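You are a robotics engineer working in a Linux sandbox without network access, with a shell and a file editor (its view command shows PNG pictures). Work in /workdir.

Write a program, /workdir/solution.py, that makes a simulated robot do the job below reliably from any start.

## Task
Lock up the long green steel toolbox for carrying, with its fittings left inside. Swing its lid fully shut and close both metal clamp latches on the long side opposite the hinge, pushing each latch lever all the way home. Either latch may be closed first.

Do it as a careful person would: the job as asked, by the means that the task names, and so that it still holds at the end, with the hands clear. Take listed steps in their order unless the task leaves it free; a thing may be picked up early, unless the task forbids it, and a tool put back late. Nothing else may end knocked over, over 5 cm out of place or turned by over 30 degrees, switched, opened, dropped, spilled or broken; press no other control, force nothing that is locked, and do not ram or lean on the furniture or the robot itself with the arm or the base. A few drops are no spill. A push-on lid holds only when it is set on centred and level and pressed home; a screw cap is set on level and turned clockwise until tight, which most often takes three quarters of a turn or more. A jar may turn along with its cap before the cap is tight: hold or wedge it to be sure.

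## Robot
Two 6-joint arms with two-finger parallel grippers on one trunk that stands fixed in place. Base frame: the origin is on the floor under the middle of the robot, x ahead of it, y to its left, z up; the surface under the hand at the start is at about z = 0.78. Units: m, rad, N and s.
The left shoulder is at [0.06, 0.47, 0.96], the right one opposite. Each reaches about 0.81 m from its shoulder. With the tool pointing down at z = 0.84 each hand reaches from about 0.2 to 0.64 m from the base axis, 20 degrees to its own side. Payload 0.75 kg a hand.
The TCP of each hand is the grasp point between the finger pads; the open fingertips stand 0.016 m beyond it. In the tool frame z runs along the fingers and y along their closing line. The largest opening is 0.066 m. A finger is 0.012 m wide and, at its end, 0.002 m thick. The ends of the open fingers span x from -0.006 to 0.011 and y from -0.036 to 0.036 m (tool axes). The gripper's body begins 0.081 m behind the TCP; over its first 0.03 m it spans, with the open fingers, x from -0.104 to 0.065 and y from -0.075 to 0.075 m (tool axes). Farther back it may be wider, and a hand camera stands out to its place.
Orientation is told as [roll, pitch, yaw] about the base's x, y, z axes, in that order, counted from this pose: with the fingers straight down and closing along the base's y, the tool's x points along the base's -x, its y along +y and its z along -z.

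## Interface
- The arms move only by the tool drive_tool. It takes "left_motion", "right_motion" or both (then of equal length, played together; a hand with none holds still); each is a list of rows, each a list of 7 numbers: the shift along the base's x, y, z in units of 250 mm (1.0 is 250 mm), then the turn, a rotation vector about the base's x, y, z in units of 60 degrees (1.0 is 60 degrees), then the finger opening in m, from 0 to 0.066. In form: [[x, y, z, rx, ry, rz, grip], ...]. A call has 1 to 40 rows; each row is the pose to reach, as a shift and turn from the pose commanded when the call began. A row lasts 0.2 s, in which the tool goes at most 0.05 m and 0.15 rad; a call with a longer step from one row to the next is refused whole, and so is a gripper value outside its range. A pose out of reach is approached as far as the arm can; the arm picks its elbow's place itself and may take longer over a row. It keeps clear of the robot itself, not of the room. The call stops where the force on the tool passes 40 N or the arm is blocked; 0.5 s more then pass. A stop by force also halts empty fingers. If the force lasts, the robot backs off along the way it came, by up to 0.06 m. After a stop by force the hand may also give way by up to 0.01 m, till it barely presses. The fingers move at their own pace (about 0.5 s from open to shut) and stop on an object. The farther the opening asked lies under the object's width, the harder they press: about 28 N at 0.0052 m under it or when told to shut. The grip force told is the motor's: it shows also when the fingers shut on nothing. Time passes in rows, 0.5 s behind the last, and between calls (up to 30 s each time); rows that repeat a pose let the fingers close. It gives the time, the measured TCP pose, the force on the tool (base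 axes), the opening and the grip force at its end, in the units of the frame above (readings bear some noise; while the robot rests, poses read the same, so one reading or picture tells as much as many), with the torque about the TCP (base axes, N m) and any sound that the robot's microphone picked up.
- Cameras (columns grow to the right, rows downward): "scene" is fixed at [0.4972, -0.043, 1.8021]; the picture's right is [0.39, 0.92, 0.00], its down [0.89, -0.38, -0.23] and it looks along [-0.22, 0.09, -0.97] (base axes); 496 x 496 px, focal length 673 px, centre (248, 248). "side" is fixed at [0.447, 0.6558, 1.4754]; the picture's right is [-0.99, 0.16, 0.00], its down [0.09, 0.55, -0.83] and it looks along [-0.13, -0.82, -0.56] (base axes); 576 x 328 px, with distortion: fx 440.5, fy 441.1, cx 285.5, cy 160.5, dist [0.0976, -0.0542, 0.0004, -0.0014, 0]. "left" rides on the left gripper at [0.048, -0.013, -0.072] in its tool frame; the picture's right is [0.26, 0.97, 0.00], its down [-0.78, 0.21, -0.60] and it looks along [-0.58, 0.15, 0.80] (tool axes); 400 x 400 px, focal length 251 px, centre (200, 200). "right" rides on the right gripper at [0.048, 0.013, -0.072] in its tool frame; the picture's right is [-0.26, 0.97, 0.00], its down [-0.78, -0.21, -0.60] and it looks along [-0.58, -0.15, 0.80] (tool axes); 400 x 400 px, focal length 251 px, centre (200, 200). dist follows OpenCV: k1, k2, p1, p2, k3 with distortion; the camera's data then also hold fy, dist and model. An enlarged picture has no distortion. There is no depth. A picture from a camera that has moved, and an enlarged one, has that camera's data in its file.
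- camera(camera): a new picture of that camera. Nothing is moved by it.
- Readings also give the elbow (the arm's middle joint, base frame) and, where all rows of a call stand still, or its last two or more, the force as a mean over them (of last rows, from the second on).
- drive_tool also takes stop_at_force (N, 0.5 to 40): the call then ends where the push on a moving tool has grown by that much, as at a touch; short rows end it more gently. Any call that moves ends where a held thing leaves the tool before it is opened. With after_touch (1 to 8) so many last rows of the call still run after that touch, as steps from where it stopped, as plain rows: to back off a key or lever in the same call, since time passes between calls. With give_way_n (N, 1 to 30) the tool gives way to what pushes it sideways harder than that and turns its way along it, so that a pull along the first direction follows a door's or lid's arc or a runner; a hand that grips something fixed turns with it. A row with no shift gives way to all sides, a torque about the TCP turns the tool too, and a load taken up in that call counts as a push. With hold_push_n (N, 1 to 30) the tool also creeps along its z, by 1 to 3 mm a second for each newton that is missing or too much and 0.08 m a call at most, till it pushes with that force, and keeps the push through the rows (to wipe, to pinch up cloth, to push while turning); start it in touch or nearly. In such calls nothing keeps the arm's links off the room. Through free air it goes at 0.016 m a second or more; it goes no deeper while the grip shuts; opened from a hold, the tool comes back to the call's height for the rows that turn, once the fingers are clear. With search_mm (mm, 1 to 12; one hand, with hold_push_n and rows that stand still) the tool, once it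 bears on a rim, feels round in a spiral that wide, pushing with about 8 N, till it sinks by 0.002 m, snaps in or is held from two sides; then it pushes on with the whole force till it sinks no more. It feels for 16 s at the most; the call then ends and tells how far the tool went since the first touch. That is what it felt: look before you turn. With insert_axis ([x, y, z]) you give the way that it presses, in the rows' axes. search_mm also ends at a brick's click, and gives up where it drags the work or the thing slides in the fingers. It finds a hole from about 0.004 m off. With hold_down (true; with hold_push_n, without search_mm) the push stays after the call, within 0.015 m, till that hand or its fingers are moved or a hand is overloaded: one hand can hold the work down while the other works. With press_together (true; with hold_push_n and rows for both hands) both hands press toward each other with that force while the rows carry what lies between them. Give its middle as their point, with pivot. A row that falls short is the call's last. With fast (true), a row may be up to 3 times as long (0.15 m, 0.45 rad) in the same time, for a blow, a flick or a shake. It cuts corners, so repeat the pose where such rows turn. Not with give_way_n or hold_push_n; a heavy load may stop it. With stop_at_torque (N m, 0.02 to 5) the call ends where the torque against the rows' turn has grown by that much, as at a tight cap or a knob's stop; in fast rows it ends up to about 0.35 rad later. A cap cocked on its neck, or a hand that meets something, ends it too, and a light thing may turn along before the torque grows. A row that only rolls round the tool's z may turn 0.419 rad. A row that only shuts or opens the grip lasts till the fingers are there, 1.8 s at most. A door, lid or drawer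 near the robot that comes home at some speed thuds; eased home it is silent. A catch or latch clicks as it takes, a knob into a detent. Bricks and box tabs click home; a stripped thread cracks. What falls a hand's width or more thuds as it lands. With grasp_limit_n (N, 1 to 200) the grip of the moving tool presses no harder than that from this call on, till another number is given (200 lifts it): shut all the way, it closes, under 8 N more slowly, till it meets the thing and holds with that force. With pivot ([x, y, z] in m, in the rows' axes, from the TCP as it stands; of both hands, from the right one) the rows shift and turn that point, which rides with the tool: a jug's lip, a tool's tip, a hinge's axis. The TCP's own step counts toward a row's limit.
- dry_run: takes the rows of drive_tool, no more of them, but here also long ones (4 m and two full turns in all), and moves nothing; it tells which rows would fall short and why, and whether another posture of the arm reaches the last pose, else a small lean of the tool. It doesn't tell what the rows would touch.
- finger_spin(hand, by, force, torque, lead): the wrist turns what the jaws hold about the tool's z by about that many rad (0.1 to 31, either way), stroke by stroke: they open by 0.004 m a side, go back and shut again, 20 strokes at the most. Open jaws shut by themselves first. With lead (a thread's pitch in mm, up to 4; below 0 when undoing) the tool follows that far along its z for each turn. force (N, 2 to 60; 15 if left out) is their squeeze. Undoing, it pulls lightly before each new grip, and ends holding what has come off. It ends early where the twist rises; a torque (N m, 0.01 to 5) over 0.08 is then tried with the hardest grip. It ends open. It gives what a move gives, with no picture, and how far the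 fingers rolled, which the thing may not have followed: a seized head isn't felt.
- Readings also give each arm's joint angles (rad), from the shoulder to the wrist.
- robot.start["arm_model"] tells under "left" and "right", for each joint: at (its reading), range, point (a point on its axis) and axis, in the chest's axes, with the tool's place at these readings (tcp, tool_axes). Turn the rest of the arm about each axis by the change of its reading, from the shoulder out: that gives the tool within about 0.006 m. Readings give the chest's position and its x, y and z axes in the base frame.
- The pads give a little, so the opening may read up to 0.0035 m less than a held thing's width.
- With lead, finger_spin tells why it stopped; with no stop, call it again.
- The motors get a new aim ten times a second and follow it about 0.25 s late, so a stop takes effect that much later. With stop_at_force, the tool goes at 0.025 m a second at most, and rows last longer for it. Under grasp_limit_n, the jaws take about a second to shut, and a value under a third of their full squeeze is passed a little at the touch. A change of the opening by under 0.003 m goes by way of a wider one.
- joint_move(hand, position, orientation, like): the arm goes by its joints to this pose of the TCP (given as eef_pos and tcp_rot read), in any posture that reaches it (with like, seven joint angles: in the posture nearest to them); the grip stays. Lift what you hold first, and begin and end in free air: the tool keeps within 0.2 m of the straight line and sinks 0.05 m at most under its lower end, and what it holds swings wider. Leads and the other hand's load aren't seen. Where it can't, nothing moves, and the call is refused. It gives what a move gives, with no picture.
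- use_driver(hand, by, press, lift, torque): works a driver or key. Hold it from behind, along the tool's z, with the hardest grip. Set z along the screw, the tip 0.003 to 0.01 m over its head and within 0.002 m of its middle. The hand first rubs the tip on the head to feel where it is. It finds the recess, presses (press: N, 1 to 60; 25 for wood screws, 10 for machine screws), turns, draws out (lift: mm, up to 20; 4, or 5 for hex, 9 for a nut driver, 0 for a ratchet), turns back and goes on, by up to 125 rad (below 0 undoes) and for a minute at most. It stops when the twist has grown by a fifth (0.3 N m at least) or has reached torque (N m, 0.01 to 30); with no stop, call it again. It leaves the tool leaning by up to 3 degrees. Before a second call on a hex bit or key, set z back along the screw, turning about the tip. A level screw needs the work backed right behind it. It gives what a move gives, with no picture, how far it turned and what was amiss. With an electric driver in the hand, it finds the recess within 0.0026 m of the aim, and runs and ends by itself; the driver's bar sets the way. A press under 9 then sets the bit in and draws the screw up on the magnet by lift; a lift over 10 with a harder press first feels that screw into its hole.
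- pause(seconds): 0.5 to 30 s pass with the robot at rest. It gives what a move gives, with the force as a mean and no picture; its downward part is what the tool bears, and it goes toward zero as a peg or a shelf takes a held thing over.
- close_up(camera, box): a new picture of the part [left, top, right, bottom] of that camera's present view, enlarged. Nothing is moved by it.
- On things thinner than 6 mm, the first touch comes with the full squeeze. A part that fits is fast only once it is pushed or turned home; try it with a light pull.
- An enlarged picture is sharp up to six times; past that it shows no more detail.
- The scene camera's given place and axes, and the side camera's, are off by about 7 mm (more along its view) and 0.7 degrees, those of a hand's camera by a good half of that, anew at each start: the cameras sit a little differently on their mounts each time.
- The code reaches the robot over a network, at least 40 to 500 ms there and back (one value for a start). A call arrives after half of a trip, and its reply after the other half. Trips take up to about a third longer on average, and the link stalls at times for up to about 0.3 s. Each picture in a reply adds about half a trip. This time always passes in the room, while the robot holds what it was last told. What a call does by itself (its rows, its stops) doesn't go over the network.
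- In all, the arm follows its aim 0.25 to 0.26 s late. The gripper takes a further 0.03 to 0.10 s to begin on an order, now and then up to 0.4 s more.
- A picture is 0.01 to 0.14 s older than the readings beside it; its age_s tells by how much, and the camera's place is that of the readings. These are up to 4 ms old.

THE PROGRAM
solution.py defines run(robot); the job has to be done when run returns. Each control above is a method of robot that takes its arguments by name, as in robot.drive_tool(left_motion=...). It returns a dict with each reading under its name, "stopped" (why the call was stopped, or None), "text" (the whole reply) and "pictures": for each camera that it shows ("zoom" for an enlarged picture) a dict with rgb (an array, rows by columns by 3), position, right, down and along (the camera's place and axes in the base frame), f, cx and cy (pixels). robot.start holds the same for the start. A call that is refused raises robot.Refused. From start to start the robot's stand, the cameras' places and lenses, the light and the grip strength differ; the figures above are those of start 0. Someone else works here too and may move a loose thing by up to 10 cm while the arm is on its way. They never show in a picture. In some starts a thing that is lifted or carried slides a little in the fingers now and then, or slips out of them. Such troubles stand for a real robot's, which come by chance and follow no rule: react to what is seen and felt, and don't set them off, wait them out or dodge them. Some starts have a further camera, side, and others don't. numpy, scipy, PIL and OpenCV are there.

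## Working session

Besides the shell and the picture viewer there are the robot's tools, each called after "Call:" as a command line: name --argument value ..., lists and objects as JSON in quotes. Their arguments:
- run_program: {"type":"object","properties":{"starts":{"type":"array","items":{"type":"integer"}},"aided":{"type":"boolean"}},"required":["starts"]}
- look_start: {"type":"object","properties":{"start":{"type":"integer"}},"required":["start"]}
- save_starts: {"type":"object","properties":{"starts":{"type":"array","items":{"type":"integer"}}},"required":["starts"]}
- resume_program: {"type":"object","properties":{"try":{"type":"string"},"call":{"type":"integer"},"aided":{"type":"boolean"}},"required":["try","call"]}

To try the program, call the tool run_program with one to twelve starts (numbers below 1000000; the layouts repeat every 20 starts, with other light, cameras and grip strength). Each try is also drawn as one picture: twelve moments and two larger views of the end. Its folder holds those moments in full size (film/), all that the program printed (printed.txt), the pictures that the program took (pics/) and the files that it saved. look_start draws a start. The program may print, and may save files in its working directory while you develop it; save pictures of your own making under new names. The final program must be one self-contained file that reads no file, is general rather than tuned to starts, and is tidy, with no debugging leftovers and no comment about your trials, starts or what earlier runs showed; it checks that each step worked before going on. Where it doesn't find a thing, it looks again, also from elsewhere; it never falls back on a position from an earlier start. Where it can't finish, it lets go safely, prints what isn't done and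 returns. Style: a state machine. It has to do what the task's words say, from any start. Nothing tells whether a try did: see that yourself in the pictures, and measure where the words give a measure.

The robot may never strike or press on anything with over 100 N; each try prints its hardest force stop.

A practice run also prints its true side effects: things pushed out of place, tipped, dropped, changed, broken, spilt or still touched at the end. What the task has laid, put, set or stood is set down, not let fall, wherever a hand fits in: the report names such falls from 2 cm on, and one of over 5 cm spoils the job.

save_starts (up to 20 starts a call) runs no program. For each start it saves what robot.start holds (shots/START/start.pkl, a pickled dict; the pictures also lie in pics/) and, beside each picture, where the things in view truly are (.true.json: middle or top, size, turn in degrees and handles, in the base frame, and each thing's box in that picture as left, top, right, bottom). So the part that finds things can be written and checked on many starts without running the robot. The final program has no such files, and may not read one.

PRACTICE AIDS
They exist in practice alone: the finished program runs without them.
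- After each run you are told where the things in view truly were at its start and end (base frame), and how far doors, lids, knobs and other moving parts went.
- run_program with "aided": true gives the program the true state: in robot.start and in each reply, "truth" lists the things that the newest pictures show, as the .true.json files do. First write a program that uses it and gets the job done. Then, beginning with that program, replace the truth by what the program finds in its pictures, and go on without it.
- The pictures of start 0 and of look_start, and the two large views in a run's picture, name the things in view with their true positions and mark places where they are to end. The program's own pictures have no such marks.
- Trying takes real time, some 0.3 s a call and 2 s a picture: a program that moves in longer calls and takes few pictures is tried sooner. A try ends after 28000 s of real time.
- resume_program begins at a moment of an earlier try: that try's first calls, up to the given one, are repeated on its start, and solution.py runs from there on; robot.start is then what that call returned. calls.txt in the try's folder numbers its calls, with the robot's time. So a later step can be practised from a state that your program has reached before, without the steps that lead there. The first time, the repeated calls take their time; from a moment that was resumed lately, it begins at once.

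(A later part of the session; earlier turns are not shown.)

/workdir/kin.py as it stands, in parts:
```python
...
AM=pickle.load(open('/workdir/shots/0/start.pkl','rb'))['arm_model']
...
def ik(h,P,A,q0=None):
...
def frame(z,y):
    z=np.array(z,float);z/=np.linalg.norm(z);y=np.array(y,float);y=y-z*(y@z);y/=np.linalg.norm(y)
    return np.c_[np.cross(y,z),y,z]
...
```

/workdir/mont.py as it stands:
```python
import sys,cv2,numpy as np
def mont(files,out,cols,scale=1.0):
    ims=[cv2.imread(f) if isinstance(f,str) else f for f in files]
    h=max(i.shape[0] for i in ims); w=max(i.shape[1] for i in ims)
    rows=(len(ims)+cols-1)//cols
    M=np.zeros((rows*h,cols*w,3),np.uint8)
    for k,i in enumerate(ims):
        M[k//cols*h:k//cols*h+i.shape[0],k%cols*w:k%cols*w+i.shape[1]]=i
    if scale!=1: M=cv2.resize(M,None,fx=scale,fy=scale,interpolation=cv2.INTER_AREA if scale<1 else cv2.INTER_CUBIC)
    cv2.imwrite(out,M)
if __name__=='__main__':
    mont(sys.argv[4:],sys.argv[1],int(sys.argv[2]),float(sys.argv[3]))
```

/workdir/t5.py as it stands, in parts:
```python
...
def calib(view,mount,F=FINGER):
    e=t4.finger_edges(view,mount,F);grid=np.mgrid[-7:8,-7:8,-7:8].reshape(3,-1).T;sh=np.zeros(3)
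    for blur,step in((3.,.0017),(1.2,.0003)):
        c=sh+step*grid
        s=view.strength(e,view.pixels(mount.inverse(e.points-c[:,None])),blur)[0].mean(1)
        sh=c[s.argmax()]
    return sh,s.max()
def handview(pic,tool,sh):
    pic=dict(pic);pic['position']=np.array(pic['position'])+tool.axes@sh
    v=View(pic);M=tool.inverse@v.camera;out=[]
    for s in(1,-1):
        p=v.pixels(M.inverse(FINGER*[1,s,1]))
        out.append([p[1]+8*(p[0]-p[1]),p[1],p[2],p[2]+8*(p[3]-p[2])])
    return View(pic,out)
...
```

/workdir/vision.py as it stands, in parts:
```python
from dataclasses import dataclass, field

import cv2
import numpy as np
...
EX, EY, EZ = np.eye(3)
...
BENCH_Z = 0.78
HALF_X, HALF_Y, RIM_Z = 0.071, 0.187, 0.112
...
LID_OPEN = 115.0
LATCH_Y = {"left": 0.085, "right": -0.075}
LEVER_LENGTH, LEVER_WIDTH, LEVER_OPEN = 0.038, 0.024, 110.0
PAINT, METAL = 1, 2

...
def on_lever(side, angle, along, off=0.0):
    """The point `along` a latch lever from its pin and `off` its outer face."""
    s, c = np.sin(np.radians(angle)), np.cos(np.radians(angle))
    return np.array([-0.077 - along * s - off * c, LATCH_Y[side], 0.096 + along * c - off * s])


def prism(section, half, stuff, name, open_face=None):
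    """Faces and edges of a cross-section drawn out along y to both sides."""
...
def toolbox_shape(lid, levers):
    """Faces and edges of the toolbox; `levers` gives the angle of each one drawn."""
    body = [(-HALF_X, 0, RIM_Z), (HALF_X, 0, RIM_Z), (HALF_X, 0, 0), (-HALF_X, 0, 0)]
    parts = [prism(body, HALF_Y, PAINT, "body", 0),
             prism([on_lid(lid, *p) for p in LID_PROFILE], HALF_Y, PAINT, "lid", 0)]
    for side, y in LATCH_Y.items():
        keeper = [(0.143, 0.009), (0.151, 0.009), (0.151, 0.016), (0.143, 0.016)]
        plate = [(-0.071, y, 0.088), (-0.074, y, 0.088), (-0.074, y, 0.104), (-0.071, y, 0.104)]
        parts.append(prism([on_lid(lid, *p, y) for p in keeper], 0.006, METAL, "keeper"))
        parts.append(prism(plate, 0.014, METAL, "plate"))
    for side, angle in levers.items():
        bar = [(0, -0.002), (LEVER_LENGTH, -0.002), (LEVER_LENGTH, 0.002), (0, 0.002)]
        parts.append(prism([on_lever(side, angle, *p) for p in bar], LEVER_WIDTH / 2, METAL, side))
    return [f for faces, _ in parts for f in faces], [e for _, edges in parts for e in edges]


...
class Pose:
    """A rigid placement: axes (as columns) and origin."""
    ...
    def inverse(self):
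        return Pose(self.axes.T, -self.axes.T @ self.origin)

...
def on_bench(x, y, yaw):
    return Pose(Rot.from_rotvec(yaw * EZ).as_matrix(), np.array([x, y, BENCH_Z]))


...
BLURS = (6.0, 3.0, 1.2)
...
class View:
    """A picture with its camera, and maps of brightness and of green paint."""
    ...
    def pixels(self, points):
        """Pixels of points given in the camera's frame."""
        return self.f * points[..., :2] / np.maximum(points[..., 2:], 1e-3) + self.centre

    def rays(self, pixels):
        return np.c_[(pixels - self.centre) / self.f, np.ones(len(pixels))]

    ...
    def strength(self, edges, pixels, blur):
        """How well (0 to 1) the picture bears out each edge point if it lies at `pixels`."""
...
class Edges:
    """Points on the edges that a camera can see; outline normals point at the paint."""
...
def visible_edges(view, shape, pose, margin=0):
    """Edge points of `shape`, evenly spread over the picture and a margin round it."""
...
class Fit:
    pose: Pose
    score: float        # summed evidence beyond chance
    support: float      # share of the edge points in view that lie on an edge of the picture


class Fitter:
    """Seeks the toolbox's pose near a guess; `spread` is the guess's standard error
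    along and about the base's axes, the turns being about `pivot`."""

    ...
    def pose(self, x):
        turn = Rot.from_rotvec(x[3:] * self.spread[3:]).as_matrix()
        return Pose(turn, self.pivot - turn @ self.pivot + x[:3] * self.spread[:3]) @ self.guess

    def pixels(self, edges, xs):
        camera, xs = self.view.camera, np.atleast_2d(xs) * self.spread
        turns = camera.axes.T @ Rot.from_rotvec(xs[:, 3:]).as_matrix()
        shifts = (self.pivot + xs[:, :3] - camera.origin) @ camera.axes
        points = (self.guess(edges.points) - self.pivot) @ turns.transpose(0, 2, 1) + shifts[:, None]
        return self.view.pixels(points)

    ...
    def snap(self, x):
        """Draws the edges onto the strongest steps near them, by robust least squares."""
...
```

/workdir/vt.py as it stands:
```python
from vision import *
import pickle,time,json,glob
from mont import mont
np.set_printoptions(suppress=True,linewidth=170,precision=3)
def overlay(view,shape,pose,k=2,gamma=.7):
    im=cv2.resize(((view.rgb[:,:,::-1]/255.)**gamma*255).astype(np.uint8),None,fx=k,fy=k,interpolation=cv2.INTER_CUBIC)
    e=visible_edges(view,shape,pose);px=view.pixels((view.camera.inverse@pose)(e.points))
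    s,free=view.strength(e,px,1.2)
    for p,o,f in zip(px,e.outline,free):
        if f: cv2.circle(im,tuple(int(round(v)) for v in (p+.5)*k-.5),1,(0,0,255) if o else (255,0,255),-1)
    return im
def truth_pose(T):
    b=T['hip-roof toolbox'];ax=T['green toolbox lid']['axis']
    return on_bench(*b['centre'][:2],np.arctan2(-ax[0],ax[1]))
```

View /workdir/v/a.png

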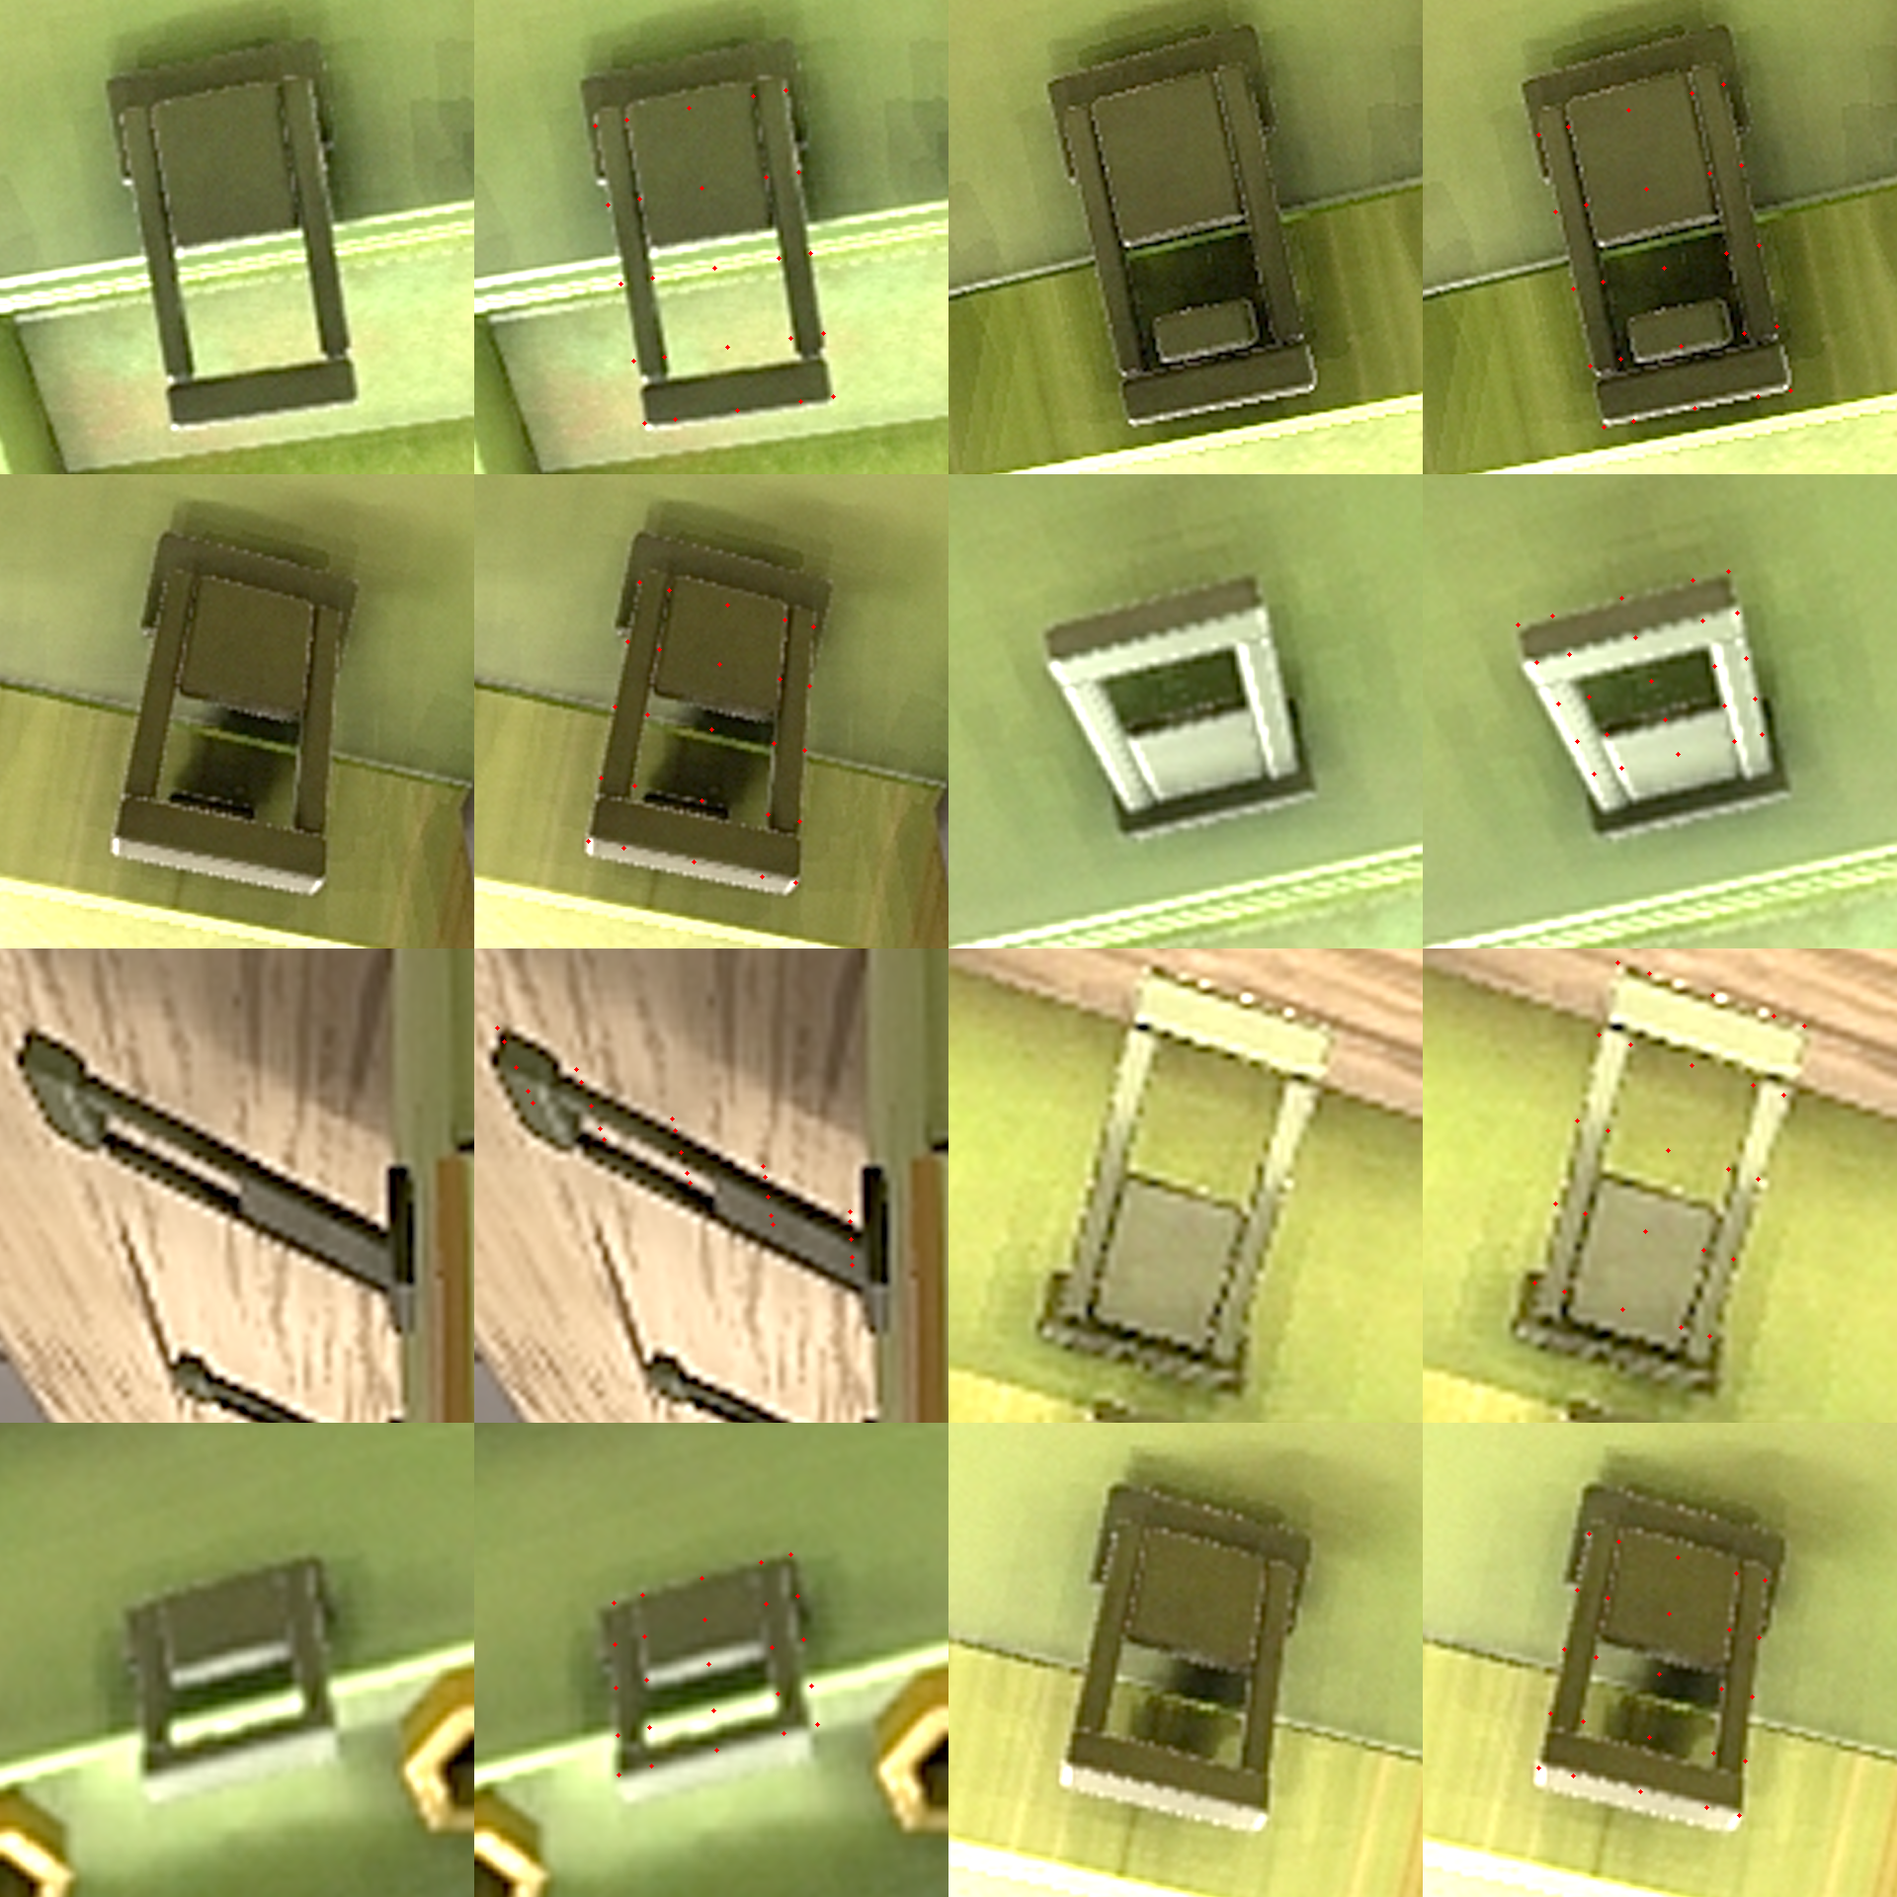

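```bash
cd /workdir && python3 - <<'EOF'
s=open('vision.py').read()
old=s[s.index("    for side, angle in levers.items():"):s.index("    return [f for faces, _ in parts")]
new='''    for side, angle in levers.items():
        for start, end, thick, y, wide in LEVER_BARS:
            bar = [(start, -thick / 2), (end, -thick / 2), (end, thick / 2), (start, thick / 2)]
            parts.append(prism([on_lever(side, angle, *p) + y * EY for p in bar], wide / 2, METAL, side))
'''
s=s.replace(old,new).replace("PAINT, METAL = 1, 2","""LEVER_BARS = [(0.033, 0.038, 0.004, 0.0, 0.024), (-0.002, 0.018, 0.002, 0.0, 0.016),
              (-0.001, 0.033, 0.003, 0.0096, 0.0034), (-0.001, 0.033, 0.003, -0.0096, 0.0034)]
PAINT, METAL = 1, 2""")
open('vision.py','w').write(s)
EOF
cat > t6.py <<'EOF'
from t5 import *
def lever_scores(v,pose,lid,side,angles):
    out=[]
    for a in angles:
        e=visible_edges(v,toolbox_shape(lid,{side:a}),pose)
        px=v.pixels((v.camera.inverse@pose)(e.points))
        best=[]
        for d in np.mgrid[-2:3,-2:3].reshape(2,-1).T:
            st,free=v.strength(e,px+d,1.2);m=(e.parts==side)&free;mm=~np.isin(e.parts,('body','lid'))&free
            best.append(((st[m]-.3).sum(),(st[mm]-.3).sum(),(st[mm]-.4).sum()))
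        out.append(np.max(best,0))
    return np.array(out)
if __name__=='__main__':
 angles=np.arange(0,111,5)
 for s in sys.argv[1:]:
  log=pickle.load(open(f'runs/008_start{s}/log.pkl','rb'));ims=[];SH={}
  for e in log:
    if e['cam'] not in('left','right') or e['grip']<.06 or e['tag'] in('far','near'): continue
    tool=Pose(e['pose'][1],e['pose'][0]);v=View(e['pic']);sh,sc=calib(v,tool.inverse@v.camera)
    v=handview(e['pic'],tool,sh);T=e['truth'];g=truth_pose(T);lid=T['green toolbox lid']['now']
    tr=T[('rear' if e['cam']=='left' else 'front')+' green toolbox latch']['now']
    shape=toolbox_shape(lid,{})
    f=Fitter(v,shape,g,tool.origin,[.015]*3+[.06]*3).best()
    t=time.time();S=lever_scores(v,f.pose,lid,e['cam'],angles);a1=angles[S[:,1].argmax()]
    F=Fitter(v,toolbox_shape(lid,{e['cam']:a1}),f.pose,tool.origin,[.015]*3+[.06]*3);f=F.snap(np.zeros(6))
    S=lever_scores(v,f.pose,lid,e['cam'],angles)
    err=g@f.pose.inverse
    print(s,e['tag'],e['cam'],'score %.0f sup %.2f'%(f.score,f.support),((err(tool.origin)-tool.origin)*1000).round(1),'true',tr,'est',a1,angles[S.argmax(0)],'%.1fs'%(time.time()-t),S[:,1].round().astype(int))
EOF
(python3 t6.py 4 > v/o4.txt & python3 t6.py 5 6 > v/o5.txt; wait; cat v/o4.txt v/o5.txt)
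```

```text
4 off left score 138 sup 0.93 [-4.1 -6.9 -2.9] true 110.0 est 110 [110 110 110] 3.2s [ 17  15   2  -4  -7  -8  -9 -13 -10 -12 -12 -12 -11 -10 -15 -12  -8   3  16  23  32  46  61]
4 off right score 170 sup 0.84 [2.6 1.2 1.1] true 110.0 est 110 [110 110 110] 3.4s [21 14 25 26 18 19 14 14 13 11 12 10 11 13 16 15 13 17 28 40 49 61 79]
4 above left score 206 sup 0.91 [  0.7 -12.7   4.6] true 110.0 est 100 [110 100 100] 3.7s [11 14 13 17 18 16 19 19 22 23 23 28 26 28 33 45 44 50 53 55 57 54 53]
4 standoff left score 159 sup 0.85 [-11.5 -21.1   5.2] true 110.0 est 110 [110 110 110] 5.0s [18 16 15 11 11  9 11 13 15 18 21 16 36 20 23 30 29 30 26 29 37 43 53]
4 at left score 157 sup 0.85 [-10.9 -20.9   4.5] true 110.0 est 110 [110 110 110] 6.3s [10 14 16 16 29 28 19 10  4  4  3  5  8 17  9 22 17 19 27 28 36 33 55]
4 free left score 142 sup 0.88 [ -6.8 -18.    4.3] true 36.6 est 40 [40 40 40] 6.6s [ 29  24  11  11  13  17  25  47  59  49  26  13  13   9   7   1  -3  -1  -2 -10 -14 -23 -28]
4 back left score 143 sup 0.89 [-11.5 -18.5   5.9] true 36.6 est 45 [45 45 45] 6.6s [ 8  7  9 13 14 18 35 41 44 44 38 32 18 21 23 23 24 25 25 17 10  3  0]
4 pushed left score 139 sup 0.86 [ -8.7 -18.5   7.6] true 36.6 est 35 [45 45 35] 7.4s [ 5  6  9 11 15 25 31 40 39 42 30 19 20 19 20 22 19 20 14  9  5 -2 -7]
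4 above2 left score 158 sup 0.92 [  1.3 -11.1   4.8] true 36.6 est 25 [20 25 25] 6.2s [17 17 18 20 24 27 20 20 16 15 11  7  6  6  7  5 -1 -3 -1 -4 -8 -7 -6]
4 above right score 182 sup 0.90 [ 5.5 -1.2  0.8] true 110.0 est 95 [110  95  95] 5.3s [-1  8  5  8 15 12 13 14 16 21 20 23 23 26 35 44 42 45 48 53 49 49 49]
4 standoff right score 149 sup 0.82 [ 3.1 -1.8  2.5] true 110.0 est 105 [110 110 110] 6.0s [ 7  2  0 -3 -2 -4 -8 -6  0  1  7  4 27 13 15 32 24 24 21 23 37 42 51]
4 at right score 190 sup 0.85 [ 3.5 -1.7  2.5] true 110.0 est 110 [110 110 110] 6.6s [ 5 10 13  8  8 19  9  5  3 -4 -5 -4  0 -2  9  8 28 19 20 21 32 36 49]
4 free right score 189 sup 0.87 [ 7.  -2.3  1.9] true 0.1 est 0 [0 0 0] 4.6s [ 97  87  82  69  57  53  38  28  25  10  18  23  16  32  25  16  15  14  12   5  -4 -13 -15]
4 back right score 190 sup 0.91 [ 4.7 -2.1  2.6] true 0.1 est 0 [0 0 0] 3.9s [75 72 65 61 53 42 40 31 26 25 21 20 27 19 14 13 14 11 10  7 -1 -5 -9]
4 pushed right score 192 sup 0.92 [ 4.3 -2.5  2.6] true 0.0 est 0 [0 0 5] 4.4s [71 71 61 60 53 41 44 32 25 27 21 22 26 20 15 17 16 12 12  8  0 -3 -7]
4 above2 right score 162 sup 0.88 [ 6.6 -3.   0.7] true 0.0 est 5 [0 5 5] 3.5s [34 37 24 22 25 27 22 15 12  9  6  6  6  7  6  8  2 -3  0  0  2  2  0]
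5 off left score 170 sup 0.91 [-3.2 -4.3  1. ] true 110.0 est 110 [110 110 110] 3.3s [39 40 25 21 20 11 12 11  9  8  7  7  7  8 11  9  8 12 22 30 40 55 75]
5 off right score 163 sup 0.89 [-1.8 -1.6 -1.9] true 110.0 est 110 [110 110 110] 3.4s [44 35 26 22 12 10  9  8  9  9  6  7  6  8  9  8 13 21 30 39 44 54 73]
5 above left score 170 sup 0.87 [ 6.  -2.4  3.9] true 110.0 est 95 [105  95  95] 3.7s [ 4 10  7 11 14 12 14 15 17 19 17 22 22 23 30 39 39 41 43 44 43 42 40]
5 standoff left score 160 sup 0.89 [-0.7 -9.2  7. ] true 110.0 est 110 [110 110 110] 6.2s [15  8  7  7  7  5  5  7  9 13 20 12 36 18 21 39 31 31 27 30 36 44 49]
5 at left score 170 sup 0.85 [-0.3 -9.3  5.8] true 110.0 est 110 [110 110 110] 7.8s [11 12 19 17 19 29 16 12  1  0 -2  4  7 15 13 25 20 20 23 22 35 33 55]
5 free left score 163 sup 0.87 [ 0.7 -7.7  6.9] true 29.6 est 35 [35 30 30] 7.0s [ 69  58  58  55  53  64  69  68  58  29  23  11   6  14   7  -3  -5  -3  -4 -11 -20 -28 -31]
5 back left score 161 sup 0.88 [-0.6 -8.6  7. ] true 29.6 est 30 [30 30 30] 6.8s [ 35  32  33  37  40  53  60  58  48  35  20  22  23  15  10  11  10  13  12   4  -1  -9 -15]
5 pushed left score 162 sup 0.89 [-0.6 -7.9  8.4] true 29.6 est 30 [30 25 30] 6.8s [ 31  28  30  37  44  56  56  54  40  31  25  17  18   9  10  13  11  11   5  -4  -6 -13 -21]
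5 above2 left score 135 sup 0.84 [ 4.9 -1.2  4.8] true 29.6 est 25 [ 0 25 25] 6.2s [13 14 12 14 18 21 16  9  6  2  3  3  4  4  6  5  0 -6 -2 -3 -3 -4 -6]
5 above right score 194 sup 0.91 [-0.6  7.9 -0. ] true 110.0 est 100 [110 100 100] 5.8s [16 17 21 21 22 25 21 24 27 33 29 33 32 32 36 46 47 49 50 52 55 51 49]
5 standoff right score 166 sup 0.92 [-8.3  5.5 -3.3] true 110.0 est 100 [110 110 110] 6.2s [ 2 -1 -1  0  1 -1 -3 -6  1  4  9  6 16 22 14 18 25 26 25 24 39 42 44]
5 at right score 188 sup 0.89 [-7.   5.3 -3.2] true 110.0 est 110 [110 110 110] 4.7s [10  7 19 22 21 22 13  7  4  1 -3  3  7 22 15 35 22 23 31 34 33 28 46]
5 free right score 177 sup 0.85 [-3.5  5.8 -2.5] true 23.7 est 15 [15 15 15] 3.9s [ 48  56  78  84  73  76  65  60  21  12  13  10   1  16   7  -5  -3  -6 -11  -9 -17 -23 -26]
5 back right score 164 sup 0.95 [-7.9  6.6 -2.1] true 23.7 est 30 [25 30 30] 3.5s [32 37 44 46 47 51 56 44 32 30 24 21 25 18 10 12 11 13 12  9 -2 -3 -7]
5 pushed right score 182 sup 0.96 [-8.3  7.1 -2.7] true 0.1 est 10 [10 10 10] 3.7s [70 70 74 66 54 45 43 31 27 30 29 23 27 22 16 16 19 14 20 11  7 -2 -2]
5 above2 right score 176 sup 0.89 [-0.9  6.8  0.2] true 0.1 est 5 [0 5 5] 5.0s [38 44 33 26 32 32 34 22 16 14 10  9  9  8  8  9  7  6  1 -2 -4 -2 -3]
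6 off left score 216 sup 0.93 [18.1 13.9 13.1] true 110.0 est 110 [  5 110 110] 3.3s [40 43 20 26 20 13  6  4  4  4  5  6  5  6  7  8 11 17 22 29 34 42 46]
6 off right score 206 sup 0.93 [-5.3  5.2 -3.3] true 110.0 est 110 [110 110 110] 3.5s [ 4  6  8  3  7  6  0  1 -1 -1 -1 -1 -1  0 -2 -4 -1  1  6 10 22 32 47]
6 above left score 262 sup 0.95 [-2.   6.8  2. ] true 110.0 est 95 [105 100 100] 4.5s [20 22 13 19 25 26 18 12 12 16 15 21 23 28 36 44 46 44 47 50 51 50 46]
6 standoff left score 184 sup 0.94 [ 4.  26.5 -0.5] true 110.0 est 105 [105 105 105] 3.7s [-11 -12 -12 -11  -8 -10 -11  -7  -2   2  11  16  33   7   9  26  27  29  21  40  44  51  28]
6 at left score 129 sup 0.94 [ 7.  27.4 -1.9] true 110.0 est 85 [85 85 85] 6.0s [ -5   3  10   4   0   0  -4  -7 -11   1   3  -6   3   8  18  25  11  31  21  22  24  17  24]
6 free left score 188 sup 0.93 [ 5.4 24.7 -3.9] true 110.0 est 110 [110 110 110] 5.4s [-5 -2 -7 -4 -2 -3 -4 -4  1  4  6  9 13 12 12 15 14 10  5 28 31 41 46]
6 back left score 165 sup 0.89 [ 3.1 23.7 -4.3] true 110.0 est 105 [110 110 110] 5.4s [-2  0  1  5  4  6  6  3  2 13  6 15 16 11 13 14 13 13  9 34 32 39 43]
6 pushed left score 168 sup 0.89 [ 3.7 23.6 -5.1] true 110.0 est 105 [110 110 110] 5.3s [-4  2  6  5 10  6  0  1  9  4  4 24 12 11 15 15 15 14 12 32 35 40 44]
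6 above2 left score 237 sup 0.93 [-7.1  5.3 -5.1] true 110.0 est 110 [110 110 110] 6.0s [14 18 21 26 18 21 24 24 19 15 13 15 17 15 18 18 25 33 36 39 42 46 49]
6 above right score 245 sup 0.91 [ 3.  -0.9  0.5] true 110.0 est 100 [110 100 100] 3.8s [ 7 16 14 15 17 17 16 10 11 16 12 15 15 19 26 36 38 34 39 42 44 44 44]
6 standoff right score 181 sup 0.80 [-3.4  4.7  7.5] true 110.0 est 105 [105 105 105] 3.8s [-12 -14 -14 -13  -9 -11 -14 -10  -5  -6   2   6  31  11   9  33  24  23  23  36  46  48  33]
6 at right score 167 sup 0.88 [-0.3  5.4  3. ] true 110.0 est 110 [110 110 110] 3.6s [-5 -3 -5 -2  4 10  7  2  6  6  9  9  7 19 26 22 36 28 37 36 22 16 48]
6 free right score 223 sup 0.95 [4.3 3.1 3.5] true 0.0 est 0 [10  0  0] 3.8s [ 96  94  95  88  59  42  36  20  21  11   8  10  -1  16   0  -9  -7 -10 -14 -12 -24 -29 -32]
6 back right score 260 sup 0.95 [-0.7  4.1  5.1] true 0.0 est 0 [5 0 0] 3.9s [ 87  86  78  71  58  49  45  34  17  13   9  13  19   6   1   0  -2  -5  -3 -10 -20 -23 -29]
6 pushed right score 254 sup 0.94 [-1.3  3.7  3.9] true 0.0 est 5 [5 5 5] 4.5s [ 86  87  84  69  59  50  45  35  24  16  13  12  20   8   3   3   1  -1   1  -6 -14 -21 -24]
6 above2 right score 240 sup 0.92 [ 1.5 -0.7  1.8] true 0.0 est 5 [5 5 5] 3.3s [36 40 32 23 25 22 20 14  9  9  3  2 -1  1  1  0  1 -2 -6 -8 -8 -8 -9]
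```

```bash
cd /workdir && cat runs/*/printed.txt | grep -o "\['.*" | sed 's/[0-9.]\+/N/g' | sort | uniq -c | sort -rn | cut -c1-330 | head -20; grep -h -o "g=[0-9.]* .*stop.*" runs/*/printed.txt | cut -c1-400 | head -5; cat > t8.py <<'EOF'
from kin import *
R0=np.diag([-1.,1,-1])
def lidp(a):
    s,c=np.sin(np.radians(a)),np.cos(np.radians(a));return np.array([.072+.028*s-.105*c,0,.112+.105*s+.028*c])
def margin(h,q):
    m=AM[h];return min(min(q[i]-m['range'][i][0],m['range'][i][1]-q[i]) for i in(0,1,3,4,5,6))
print([AM['left']['range'][i] for i in range(7)])
for x,y,yaw in[(.45,0,0),(.45,.05,0),(.45,-.05,0),(.45,.15,0),(.45,-.15,0),(.35,0,0),(.35,.05,0),(.35,-.05,0),(.38,.12,0),(.38,-.12,0),(.52,0,0),(.52,-.1,0),(.45,0,.3),(.45,0,-.3)]:
    R=Rot.from_rotvec([0,0,yaw]).as_matrix();o=np.array([x,y,.78]);out=[]
    for h,s,ly in(('left',1,.085),):
        A=R@frame((.45,-.8*s,-.4),(s,0,0));q=None
        for nm,p,B in[('mid',np.array([0,s*.3,.32]),R@frame((.4,-.5*s,-1),(s,1,0))),('far',lidp(115)+[-.03,s*.277,.04],A),('115',lidp(115)+[0,s*.18,0],A),('0',lidp(0)+[0,s*.18,0],A),('off',lidp(0)+[-.02,s*.26,.05],A)]:
            q,e=ik(h,o+R@p-.016*B[:,2],B,q);out.append(f'{nm} {e*1000:.0f}/{margin(h,q):.2f}')
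        q=None;B=R@frame((.82,0,-.57),(0,1,0));pv=np.array([-.077,ly,.096])
        for nm,p,C in[('above',pv+[-.06,0,.14],R@frame((.2,0,-1),(0,1,0))),('stand',pv+[-.07,0,.015],B),('at',pv+[-.02,0,-.017],B),('push',pv+[0,0,.034],B),('insp',pv+[-.03,.04*s,.09],R@frame((0,0,-1),(s*.87,.5,0)))]:
            q,e=ik(h,o+R@p-.016*C[:,2],C,q);out.append(f'{nm} {e*1000:.0f}/{margin(h,q):.2f}')
            if nm in('stand','push'):out.append(f'(q5 {q[4]:.2f} q6 {q[5]:.2f})')
    print(x,y,yaw,*out)
EOF
python3 t8.py
```

```text
      6 ['heard: thud']
      3 ['heard: click']
      1 ['stopped', 'text', 't', 'left_eef_pos', 'left_tcp_rot', 'left_wrist_force', 'left_torque', 'left_grip_width', 'left_finger_force', 'left_joint angles', 'left_elbow', 'right_eef_pos', 'right_tcp_rot', 'right_wrist_force', 'right_torque', 'right_grip_width', 'right_finger_force', 'right_joint angles', 'right_elbow', 'ches
      1 ['stopped in row N (right hand): the held thing left the tool; the commanded pose is now the measured one']
      1 ['heard: click', 'stopped in row N (right hand): the held thing left the tool; the commanded pose is now the measured one']
g=0.0131 lid=-0.0 R=23.7 L=29.7 box=[0.439, -0.007, 0.836],0.0 stopped in row 2 (right hand): the held thing left the tool; the commanded pose is now the measured one ['stopped in row 2 (right hand): the held thing left the tool; the commanded pose is now the measured one']
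g=0.0123 lid=115.0 R=-0.0 L=110.0 box=[0.475, 0.047, 0.836],-3.0 stopped in row 2 (right hand): the held thing left the tool; the commanded pose is now the measured one ['heard: click', 'stopped in row 2 (right hand): the held thing left the tool; the commanded pose is now the measured one']
[[-3.05433, 3.05433], [-1.81514, 1.22173], [0.0, 0.0], [0.03491, 3.10669], [-3.05433, 3.05433], [-1.8326, 2.19911], [-3.05433, 3.05433]]
0.45 0 0 mid 0/1.02 far 0/0.96 115 0/0.76 0 0/0.27 off 0/0.58 above 0/0.74 stand 0/0.84 (q5 -1.18 q6 1.06) at 0/0.74 push 0/0.83 (q5 -1.21 q6 0.97) insp 0/0.78
0.45 0.05 0 mid 0/0.96 far 0/0.96 115 0/0.80 0 0/0.31 off 0/0.59 above 0/0.81 stand 0/0.82 (q5 -1.24 q6 1.02) at 0/0.76 push 0/0.95 (q5 -1.29 q6 0.91) insp 0/0.83
0.45 -0.05 0 mid 0/1.06 far 0/0.94 115 0/0.72 0 0/0.22 off 0/0.54 above 0/0.64 stand 0/0.71 (q5 -1.13 q6 1.12) at 0/0.62 push 0/0.70 (q5 -1.14 q6 1.04) insp 0/0.70
0.45 0.15 0 mid 0/0.82 far 0/0.90 115 0/0.81 0 0/0.36 off 0/0.56 above 0/0.88 stand 0/0.62 (q5 -1.38 q6 0.94) at 0/0.55 push 0/0.73 (q5 -1.47 q6 0.80) insp 0/0.89
0.45 -0.15 0 mid 0/1.07 far 0/0.86 115 0/0.57 0 0/0.14 off 0/0.41 above 21/0.16 stand 0/0.41 (q5 -1.02 q6 1.27) at 0/0.32 push 0/0.38 (q5 -1.01 q6 1.21) insp 4/0.16
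0.35 0 0 mid 0/1.03 far 0/0.86 115 0/0.72 0 0/0.04 off 0/0.35 above 0/0.75 stand 0/0.80 (q5 -1.05 q6 1.23) at 0/0.76 push 0/0.89 (q5 -1.12 q6 1.14) insp 0/0.86
0.35 0.05 0 mid 0/0.95 far 0/0.84 115 0/0.72 0 0/0.15 off 0/0.34 above 0/0.80 stand 0/0.72 (q5 -1.07 q6 1.20) at 0/0.66 push 0/0.85 (q5 -1.16 q6 1.09) insp 0/0.89
0.35 -0.05 0 mid 0/1.09 far 0/0.88 115 0/0.74 0 5/0.00 off 0/0.41 above 0/0.68 stand 0/0.72 (q5 -1.03 q6 1.27) at 0/0.66 push 0/0.76 (q5 -1.08 q6 1.19) insp 0/0.80
0.38 0.12 0 mid 0/0.84 far 0/0.84 115 0/0.76 0 0/0.27 off 0/0.48 above 0/0.85 stand 0/0.65 (q5 -1.16 q6 1.11) at 0/0.55 push 0/0.74 (q5 -1.29 q6 0.98) insp 0/0.91
0.38 -0.12 0 mid 0/1.13 far 0/0.95 115 0/0.81 0 7/0.00 off 0/0.23 above 0/0.45 stand 0/0.52 (q5 -1.01 q6 1.31) at 0/0.46 push 0/0.54 (q5 -1.04 q6 1.23) insp 0/0.62
0.52 0 0 mid 0/0.96 far 0/0.74 115 0/0.55 0 0/0.44 off 0/0.65 above 0/0.68 stand 0/0.79 (q5 -1.25 q6 0.96) at 0/0.68 push 0/0.76 (q5 -1.23 q6 0.88) insp 0/0.68
0.52 -0.1 0 mid 0/0.98 far 0/0.69 115 0/0.42 0 0/0.44 off 0/0.64 above 11/0.16 stand 0/0.53 (q5 -1.10 q6 1.09) at 0/0.42 push 0/0.48 (q5 -1.06 q6 1.04) insp 3/0.16
0.45 0 0.3 mid 0/1.12 far 0/0.83 115 0/0.56 0 25/0.00 off 6/0.00 above 0/0.58 stand 0/0.58 (q5 -0.95 q6 1.42) at 0/0.54 push 0/0.63 (q5 -1.01 q6 1.33) insp 0/0.76
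0.45 0 -0.3 mid 0/0.75 far 0/0.50 115 0/0.39 0 0/0.59 off 0/0.72 above 0/0.84 stand 0/0.82 (q5 -1.58 q6 0.71) at 0/0.73 push 0/0.96 (q5 -1.52 q6 0.61) insp 17/0.00
```

```bash
cd /workdir && cat > head.py <<'EOF'
"""Shuts the lid of the long green toolbox and closes both of its latches.

The toolbox is found by fitting a model of its edges to the pictures. A hand truly lies a
little off its readings, so before each touch its own camera measures where the fingertips
stand on the toolbox. Both hands take the lid between them and ease it down; then each
hand swings up the latch lever on its side and pushes it home.
"""
from collections import Counter
from dataclasses import dataclass
from enum import Enum, auto

EOF
python3 - <<'EOF'
s=open('/workdir/vision.py').read()
s=s.replace("from dataclasses import dataclass, field\n\n","from dataclasses import dataclass\n")
s=s.replace("LEVER_LENGTH, LEVER_WIDTH, LEVER_OPEN = 0.038, 0.024, 110.0\n","LEVER_OPEN = 110.0\n# A lever's bars: from and to where along it, thickness, middle across it, width.\n")
s=s.replace('''    support: float      # share of the edge points in view that lie on an edge of the picture
''','''    support: float      # share of the edge points in view that lie on an edge of the picture

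    @property
    def sound(self):
        return self.score > 40 and self.support > 0.62
''')
s+='''

def search(view):
    """The toolbox's fit and lid angle from a view that shows it anywhere, or None."""
    paint = cv2.morphologyEx(np.uint8(view.green > 0.2) * view.free, cv2.MORPH_OPEN, np.ones((5, 5)))
    count, _, stats, middles = cv2.connectedComponentsWithStats(paint)
    for patch in 1 + np.argsort(-stats[1:, cv2.CC_STAT_AREA])[:min(count - 1, 2)]:
        eye, ray = view.camera.origin, view.camera.axes @ view.rays(middles[[patch]])[0]
        if ray[2] > -0.1:
            continue
        spot = eye + ray * (BENCH_Z + RIM_Z - eye[2]) / ray[2]
        found = []
        for lid, ahead in ((LID_OPEN, 0.04), (0.0, 0.0)):
            shape, pose = toolbox_shape(lid, {}), on_bench(spot[0] - ahead, spot[1], 0.0)
            for spread in ((0.04, 0.04, 0.01, 0.03, 0.03, 0.25), (0.015, 0.015, 0.01, 0.03, 0.03, 0.1)):
                fit = Fitter(view, shape, pose, spot, spread).best()
                pose = levelled(fit.pose)
            found.append((fit, lid))
        fit, lid = max(found, key=lambda pair: pair[0].score * pair[0].support)
        if fit.sound:
            return fit, lid
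    return None


def levelled(pose):
    """The toolbox standing on the bench where a fit has the middle of its rim."""
    return on_bench(*pose(RIM_Z * EZ)[:2], pose.yaw)


def lever_angle(view, pose, side):
    """The angle at which a lever of the shut toolbox best matches the picture."""
    nudges = np.mgrid[-1:2, -1:2].reshape(2, -1).T[:, None]

    def evidence(angle):
        edges = visible_edges(view, toolbox_shape(0.0, {side: angle}), pose)
        pixels = view.pixels((view.camera.inverse @ pose)(edges.points))
        strength, free = view.strength(edges, pixels + nudges, BLURS[2])
        metal = ~np.isin(edges.parts, ("body", "lid"))
        return ((strength - 0.3) * free * metal).sum(1).max()

    return max(np.arange(0.0, LEVER_OPEN + 1, 5), key=evidence)


# The outline of an open finger, in the tool's axes from the middle of the fingertips.
FINGER = np.array([(0.0095, 0.053, -0.0315), (0.005, 0.034, 0), (-0.005, 0.033, 0), (-0.018, 0.037, -0.0305)])
FINGERS = (FINGER, FINGER * [1, -1, 1])


class HandCamera:
    """A camera on a hand. It learns from the open fingers how it sits on its mount."""

    def __init__(self):
        self.shift, self.certainty = np.zeros(3), 0.0

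    def view(self, picture, tip):
        """The picture with its camera's true place, and the open fingers left out."""
        plain = View(picture)
        to_camera = plain.camera.inverse @ tip
        self.calibrate(plain, to_camera)
        hidden = []
        for finger in FINGERS:
            a, b, c, d = plain.pixels(to_camera(finger - self.shift))
            hidden.append([b + 8 * (a - b), b, c, c + 8 * (d - c)])
        return View({**picture, "position": plain.camera.origin + tip.axes @ self.shift}, hidden)

    def calibrate(self, view, to_camera):
        points = np.array([np.linspace(p, q, 22)[1:-1] for f in FINGERS for p, q in zip(f, f[1:])])
        steps = np.gradient(view.pixels(to_camera(points)), axis=1).reshape(-1, 2)
        normals = steps[:, ::-1] * [1, -1] / np.linalg.norm(steps, axis=1, keepdims=True)
        edges = Edges(points.reshape(-1, 3), normals, np.zeros(len(steps), bool), None, None)
        grid, shift = np.mgrid[-7:8, -7:8, -7:8].reshape(3, -1).T, np.zeros(3)
        for blur, pitch in ((BLURS[1], 0.0019), (BLURS[2], 0.0003)):
            shifts = shift + pitch * grid
            pixels = view.pixels(to_camera(edges.points - shifts[:, None]))
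            scores = view.strength(edges, pixels, blur)[0].mean(1)
            shift = shifts[scores.argmax()]
        if scores.max() > self.certainty:
            self.shift, self.certainty = shift, scores.max()
'''
open('/workdir/vision.py','w').write(s)
EOF
cat > t9.py <<'EOF'
from vt import *
import sys
from lib import R0
def show(tag,v,T):
    t=time.time();r=search(v);g=truth_pose(T)
    if r is None: print(tag,'NONE');return
    f,lid=r;p=levelled(f.pose)
    print(tag,'lid',lid,T['green toolbox lid']['now'],'score %.0f sup %.2f'%(f.score,f.support),((p.origin-g.origin)*1000).round(),'yaw %.1f'%np.degrees(p.yaw-g.yaw),'%.1fs'%(time.time()-t),flush=True)
if sys.argv[1]=='a':
  for s in(4,5,6):
    for e in pickle.load(open(f'runs/008_start{s}/log.pkl','rb')):
        if e['cam']=='scene': show(f"{s} {e['tag']}",View(e['pic']),e['truth'])
else:
  for s in range(0,20,3):
    st=pickle.load(open(f'shots/{s}/start.pkl','rb'))
    J=json.load(open(glob.glob(f'shots/{s}/pics/*scene*.true.json')[0]));J=J if isinstance(J,list) else J.get('things',J)
    T={t['name']:t for t in J}
    for c,p in st['pictures'].items():
        if c in('left','right'):
            A=Rot.from_euler('xyz',st[c+'_tcp_rot']).as_matrix()@R0
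            v=HandCamera().view(p,Pose(A,np.array(st[c+'_eef_pos'])+A@[.0035,0,.016]))
        else: v=View(p)
        show(f'{s} {c}',v,T)
EOF
(python3 t9.py a > v/o4.txt 2>&1 & python3 t9.py b > v/o5.txt 2>&1; wait; cat v/o4.txt v/o5.txt)
```

```text
4 aside lid 115.0 115.0 score 262 sup 0.89 [-9. 26.  0.] yaw 0.4 8.6s
4 far lid 115.0 115.0 score 263 sup 0.90 [-9. 26.  0.] yaw 0.4 6.9s
4 off lid 0.0 -0.0 score 99 sup 0.91 [-6. 27.  0.] yaw -0.1 6.4s
4 park lid 0.0 -0.0 score 99 sup 0.92 [-6. 27.  0.] yaw -0.1 7.0s
4 end lid 0.0 -0.0 score 98 sup 0.90 [-6. 27.  0.] yaw -0.1 7.2s
5 aside lid 115.0 115.0 score 212 sup 0.91 [12.  1.  0.] yaw 0.6 7.4s
5 far lid 115.0 115.0 score 213 sup 0.92 [12.  1.  0.] yaw 0.5 8.1s
5 off lid 0.0 -0.0 score 164 sup 0.91 [12.  1.  0.] yaw -0.1 10.6s
5 park lid 0.0 -0.0 score 162 sup 0.91 [12.  1.  0.] yaw -0.1 11.2s
5 end lid 0.0 -0.0 score 172 sup 0.96 [12.  2.  0.] yaw 0.3 8.9s
6 aside lid 115.0 115.0 score 281 sup 0.90 [ 7. -4.  0.] yaw 0.3 7.4s
6 far lid 115.0 115.0 score 278 sup 0.88 [ 7. -4.  0.] yaw 0.4 7.2s
6 off lid 115.0 115.0 score 284 sup 0.90 [ 8. -4.  0.] yaw 0.4 9.5s
6 park lid 115.0 115.0 score 286 sup 0.91 [ 8. -4.  0.] yaw 0.4 11.1s
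6 end lid 115.0 115.0 score 245 sup 0.79 [ 9. -3.  0.] yaw 0.0 6.8s
0 scene lid 115.0 115.0 score 242 sup 0.79 [1. 3. 0.] yaw -0.0 8.8s
0 right lid 115.0 115.0 score 185 sup 0.92 [-7.  2.  0.] yaw -3.7 10.3s
0 left lid 115.0 115.0 score 204 sup 0.95 [15. 29.  0.] yaw -0.2 7.6s
0 side lid 115.0 115.0 score 129 sup 0.81 [-3. 12.  0.] yaw -0.1 6.1s
3 scene lid 115.0 115.0 score 209 sup 0.88 [-9.  3.  0.] yaw 0.4 6.5s
3 right lid 115.0 115.0 score 179 sup 0.88 [ 4. -3.  0.] yaw -2.2 9.4s
3 left lid 115.0 115.0 score 192 sup 0.92 [-1.  3.  0.] yaw 3.6 11.6s
3 side lid 115.0 115.0 score 156 sup 0.82 [-9. -0.  0.] yaw -0.4 9.1s
6 scene lid 115.0 115.0 score 262 sup 0.84 [ 7. -4.  0.] yaw 0.4 10.8s
6 right lid 115.0 115.0 score 185 sup 0.94 [-11.  14.   0.] yaw 0.9 8.5s
6 left lid 115.0 115.0 score 188 sup 0.93 [29.  9.  0.] yaw 2.7 7.4s
6 side lid 115.0 115.0 score 178 sup 0.93 [-5. -3.  0.] yaw 0.2 6.6s
9 scene lid 115.0 115.0 score 212 sup 0.70 [-1. 11.  0.] yaw 0.1 9.5s
9 right lid 115.0 115.0 score 161 sup 0.93 [-4.  8.  0.] yaw -0.6 9.6s
9 left lid 115.0 115.0 score 162 sup 0.94 [ 5. -4.  0.] yaw -2.1 7.3s
9 side lid 115.0 115.0 score 178 sup 0.93 [-1.  3.  0.] yaw 0.2 6.1s
12 scene lid 115.0 115.0 score 290 sup 0.89 [-1. -7.  0.] yaw 0.2 6.9s
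12 right lid 115.0 115.0 score 201 sup 0.93 [ 15. -18.   0.] yaw -2.8 6.5s
12 left lid 115.0 115.0 score 171 sup 0.95 [ -2. -18.   0.] yaw -3.3 9.4s
12 side lid 115.0 115.0 score 153 sup 0.90 [-3. -2.  0.] yaw -0.2 7.3s
15 scene lid 115.0 115.0 score 231 sup 0.79 [ -5. -15.   0.] yaw -0.8 8.2s
15 right lid 115.0 115.0 score 173 sup 0.90 [ 6. -7.  0.] yaw 0.7 7.1s
15 left lid 115.0 115.0 score 151 sup 0.90 [19.  4.  0.] yaw 0.2 5.7s
15 side lid 115.0 115.0 score 122 sup 0.77 [  1. -10.   0.] yaw 0.2 4.9s
18 scene lid 115.0 115.0 score 228 sup 0.73 [-3.  8.  0.] yaw 0.1 6.2s
18 right lid 115.0 115.0 score 185 sup 0.94 [12. -8.  0.] yaw 1.5 8.2s
18 left lid 115.0 115.0 score 181 sup 0.93 [-32. -13.   0.] yaw -0.8 8.6s
18 side lid 115.0 115.0 score 130 sup 0.81 [ 0. 14.  0.] yaw 0.1 6.2s
```

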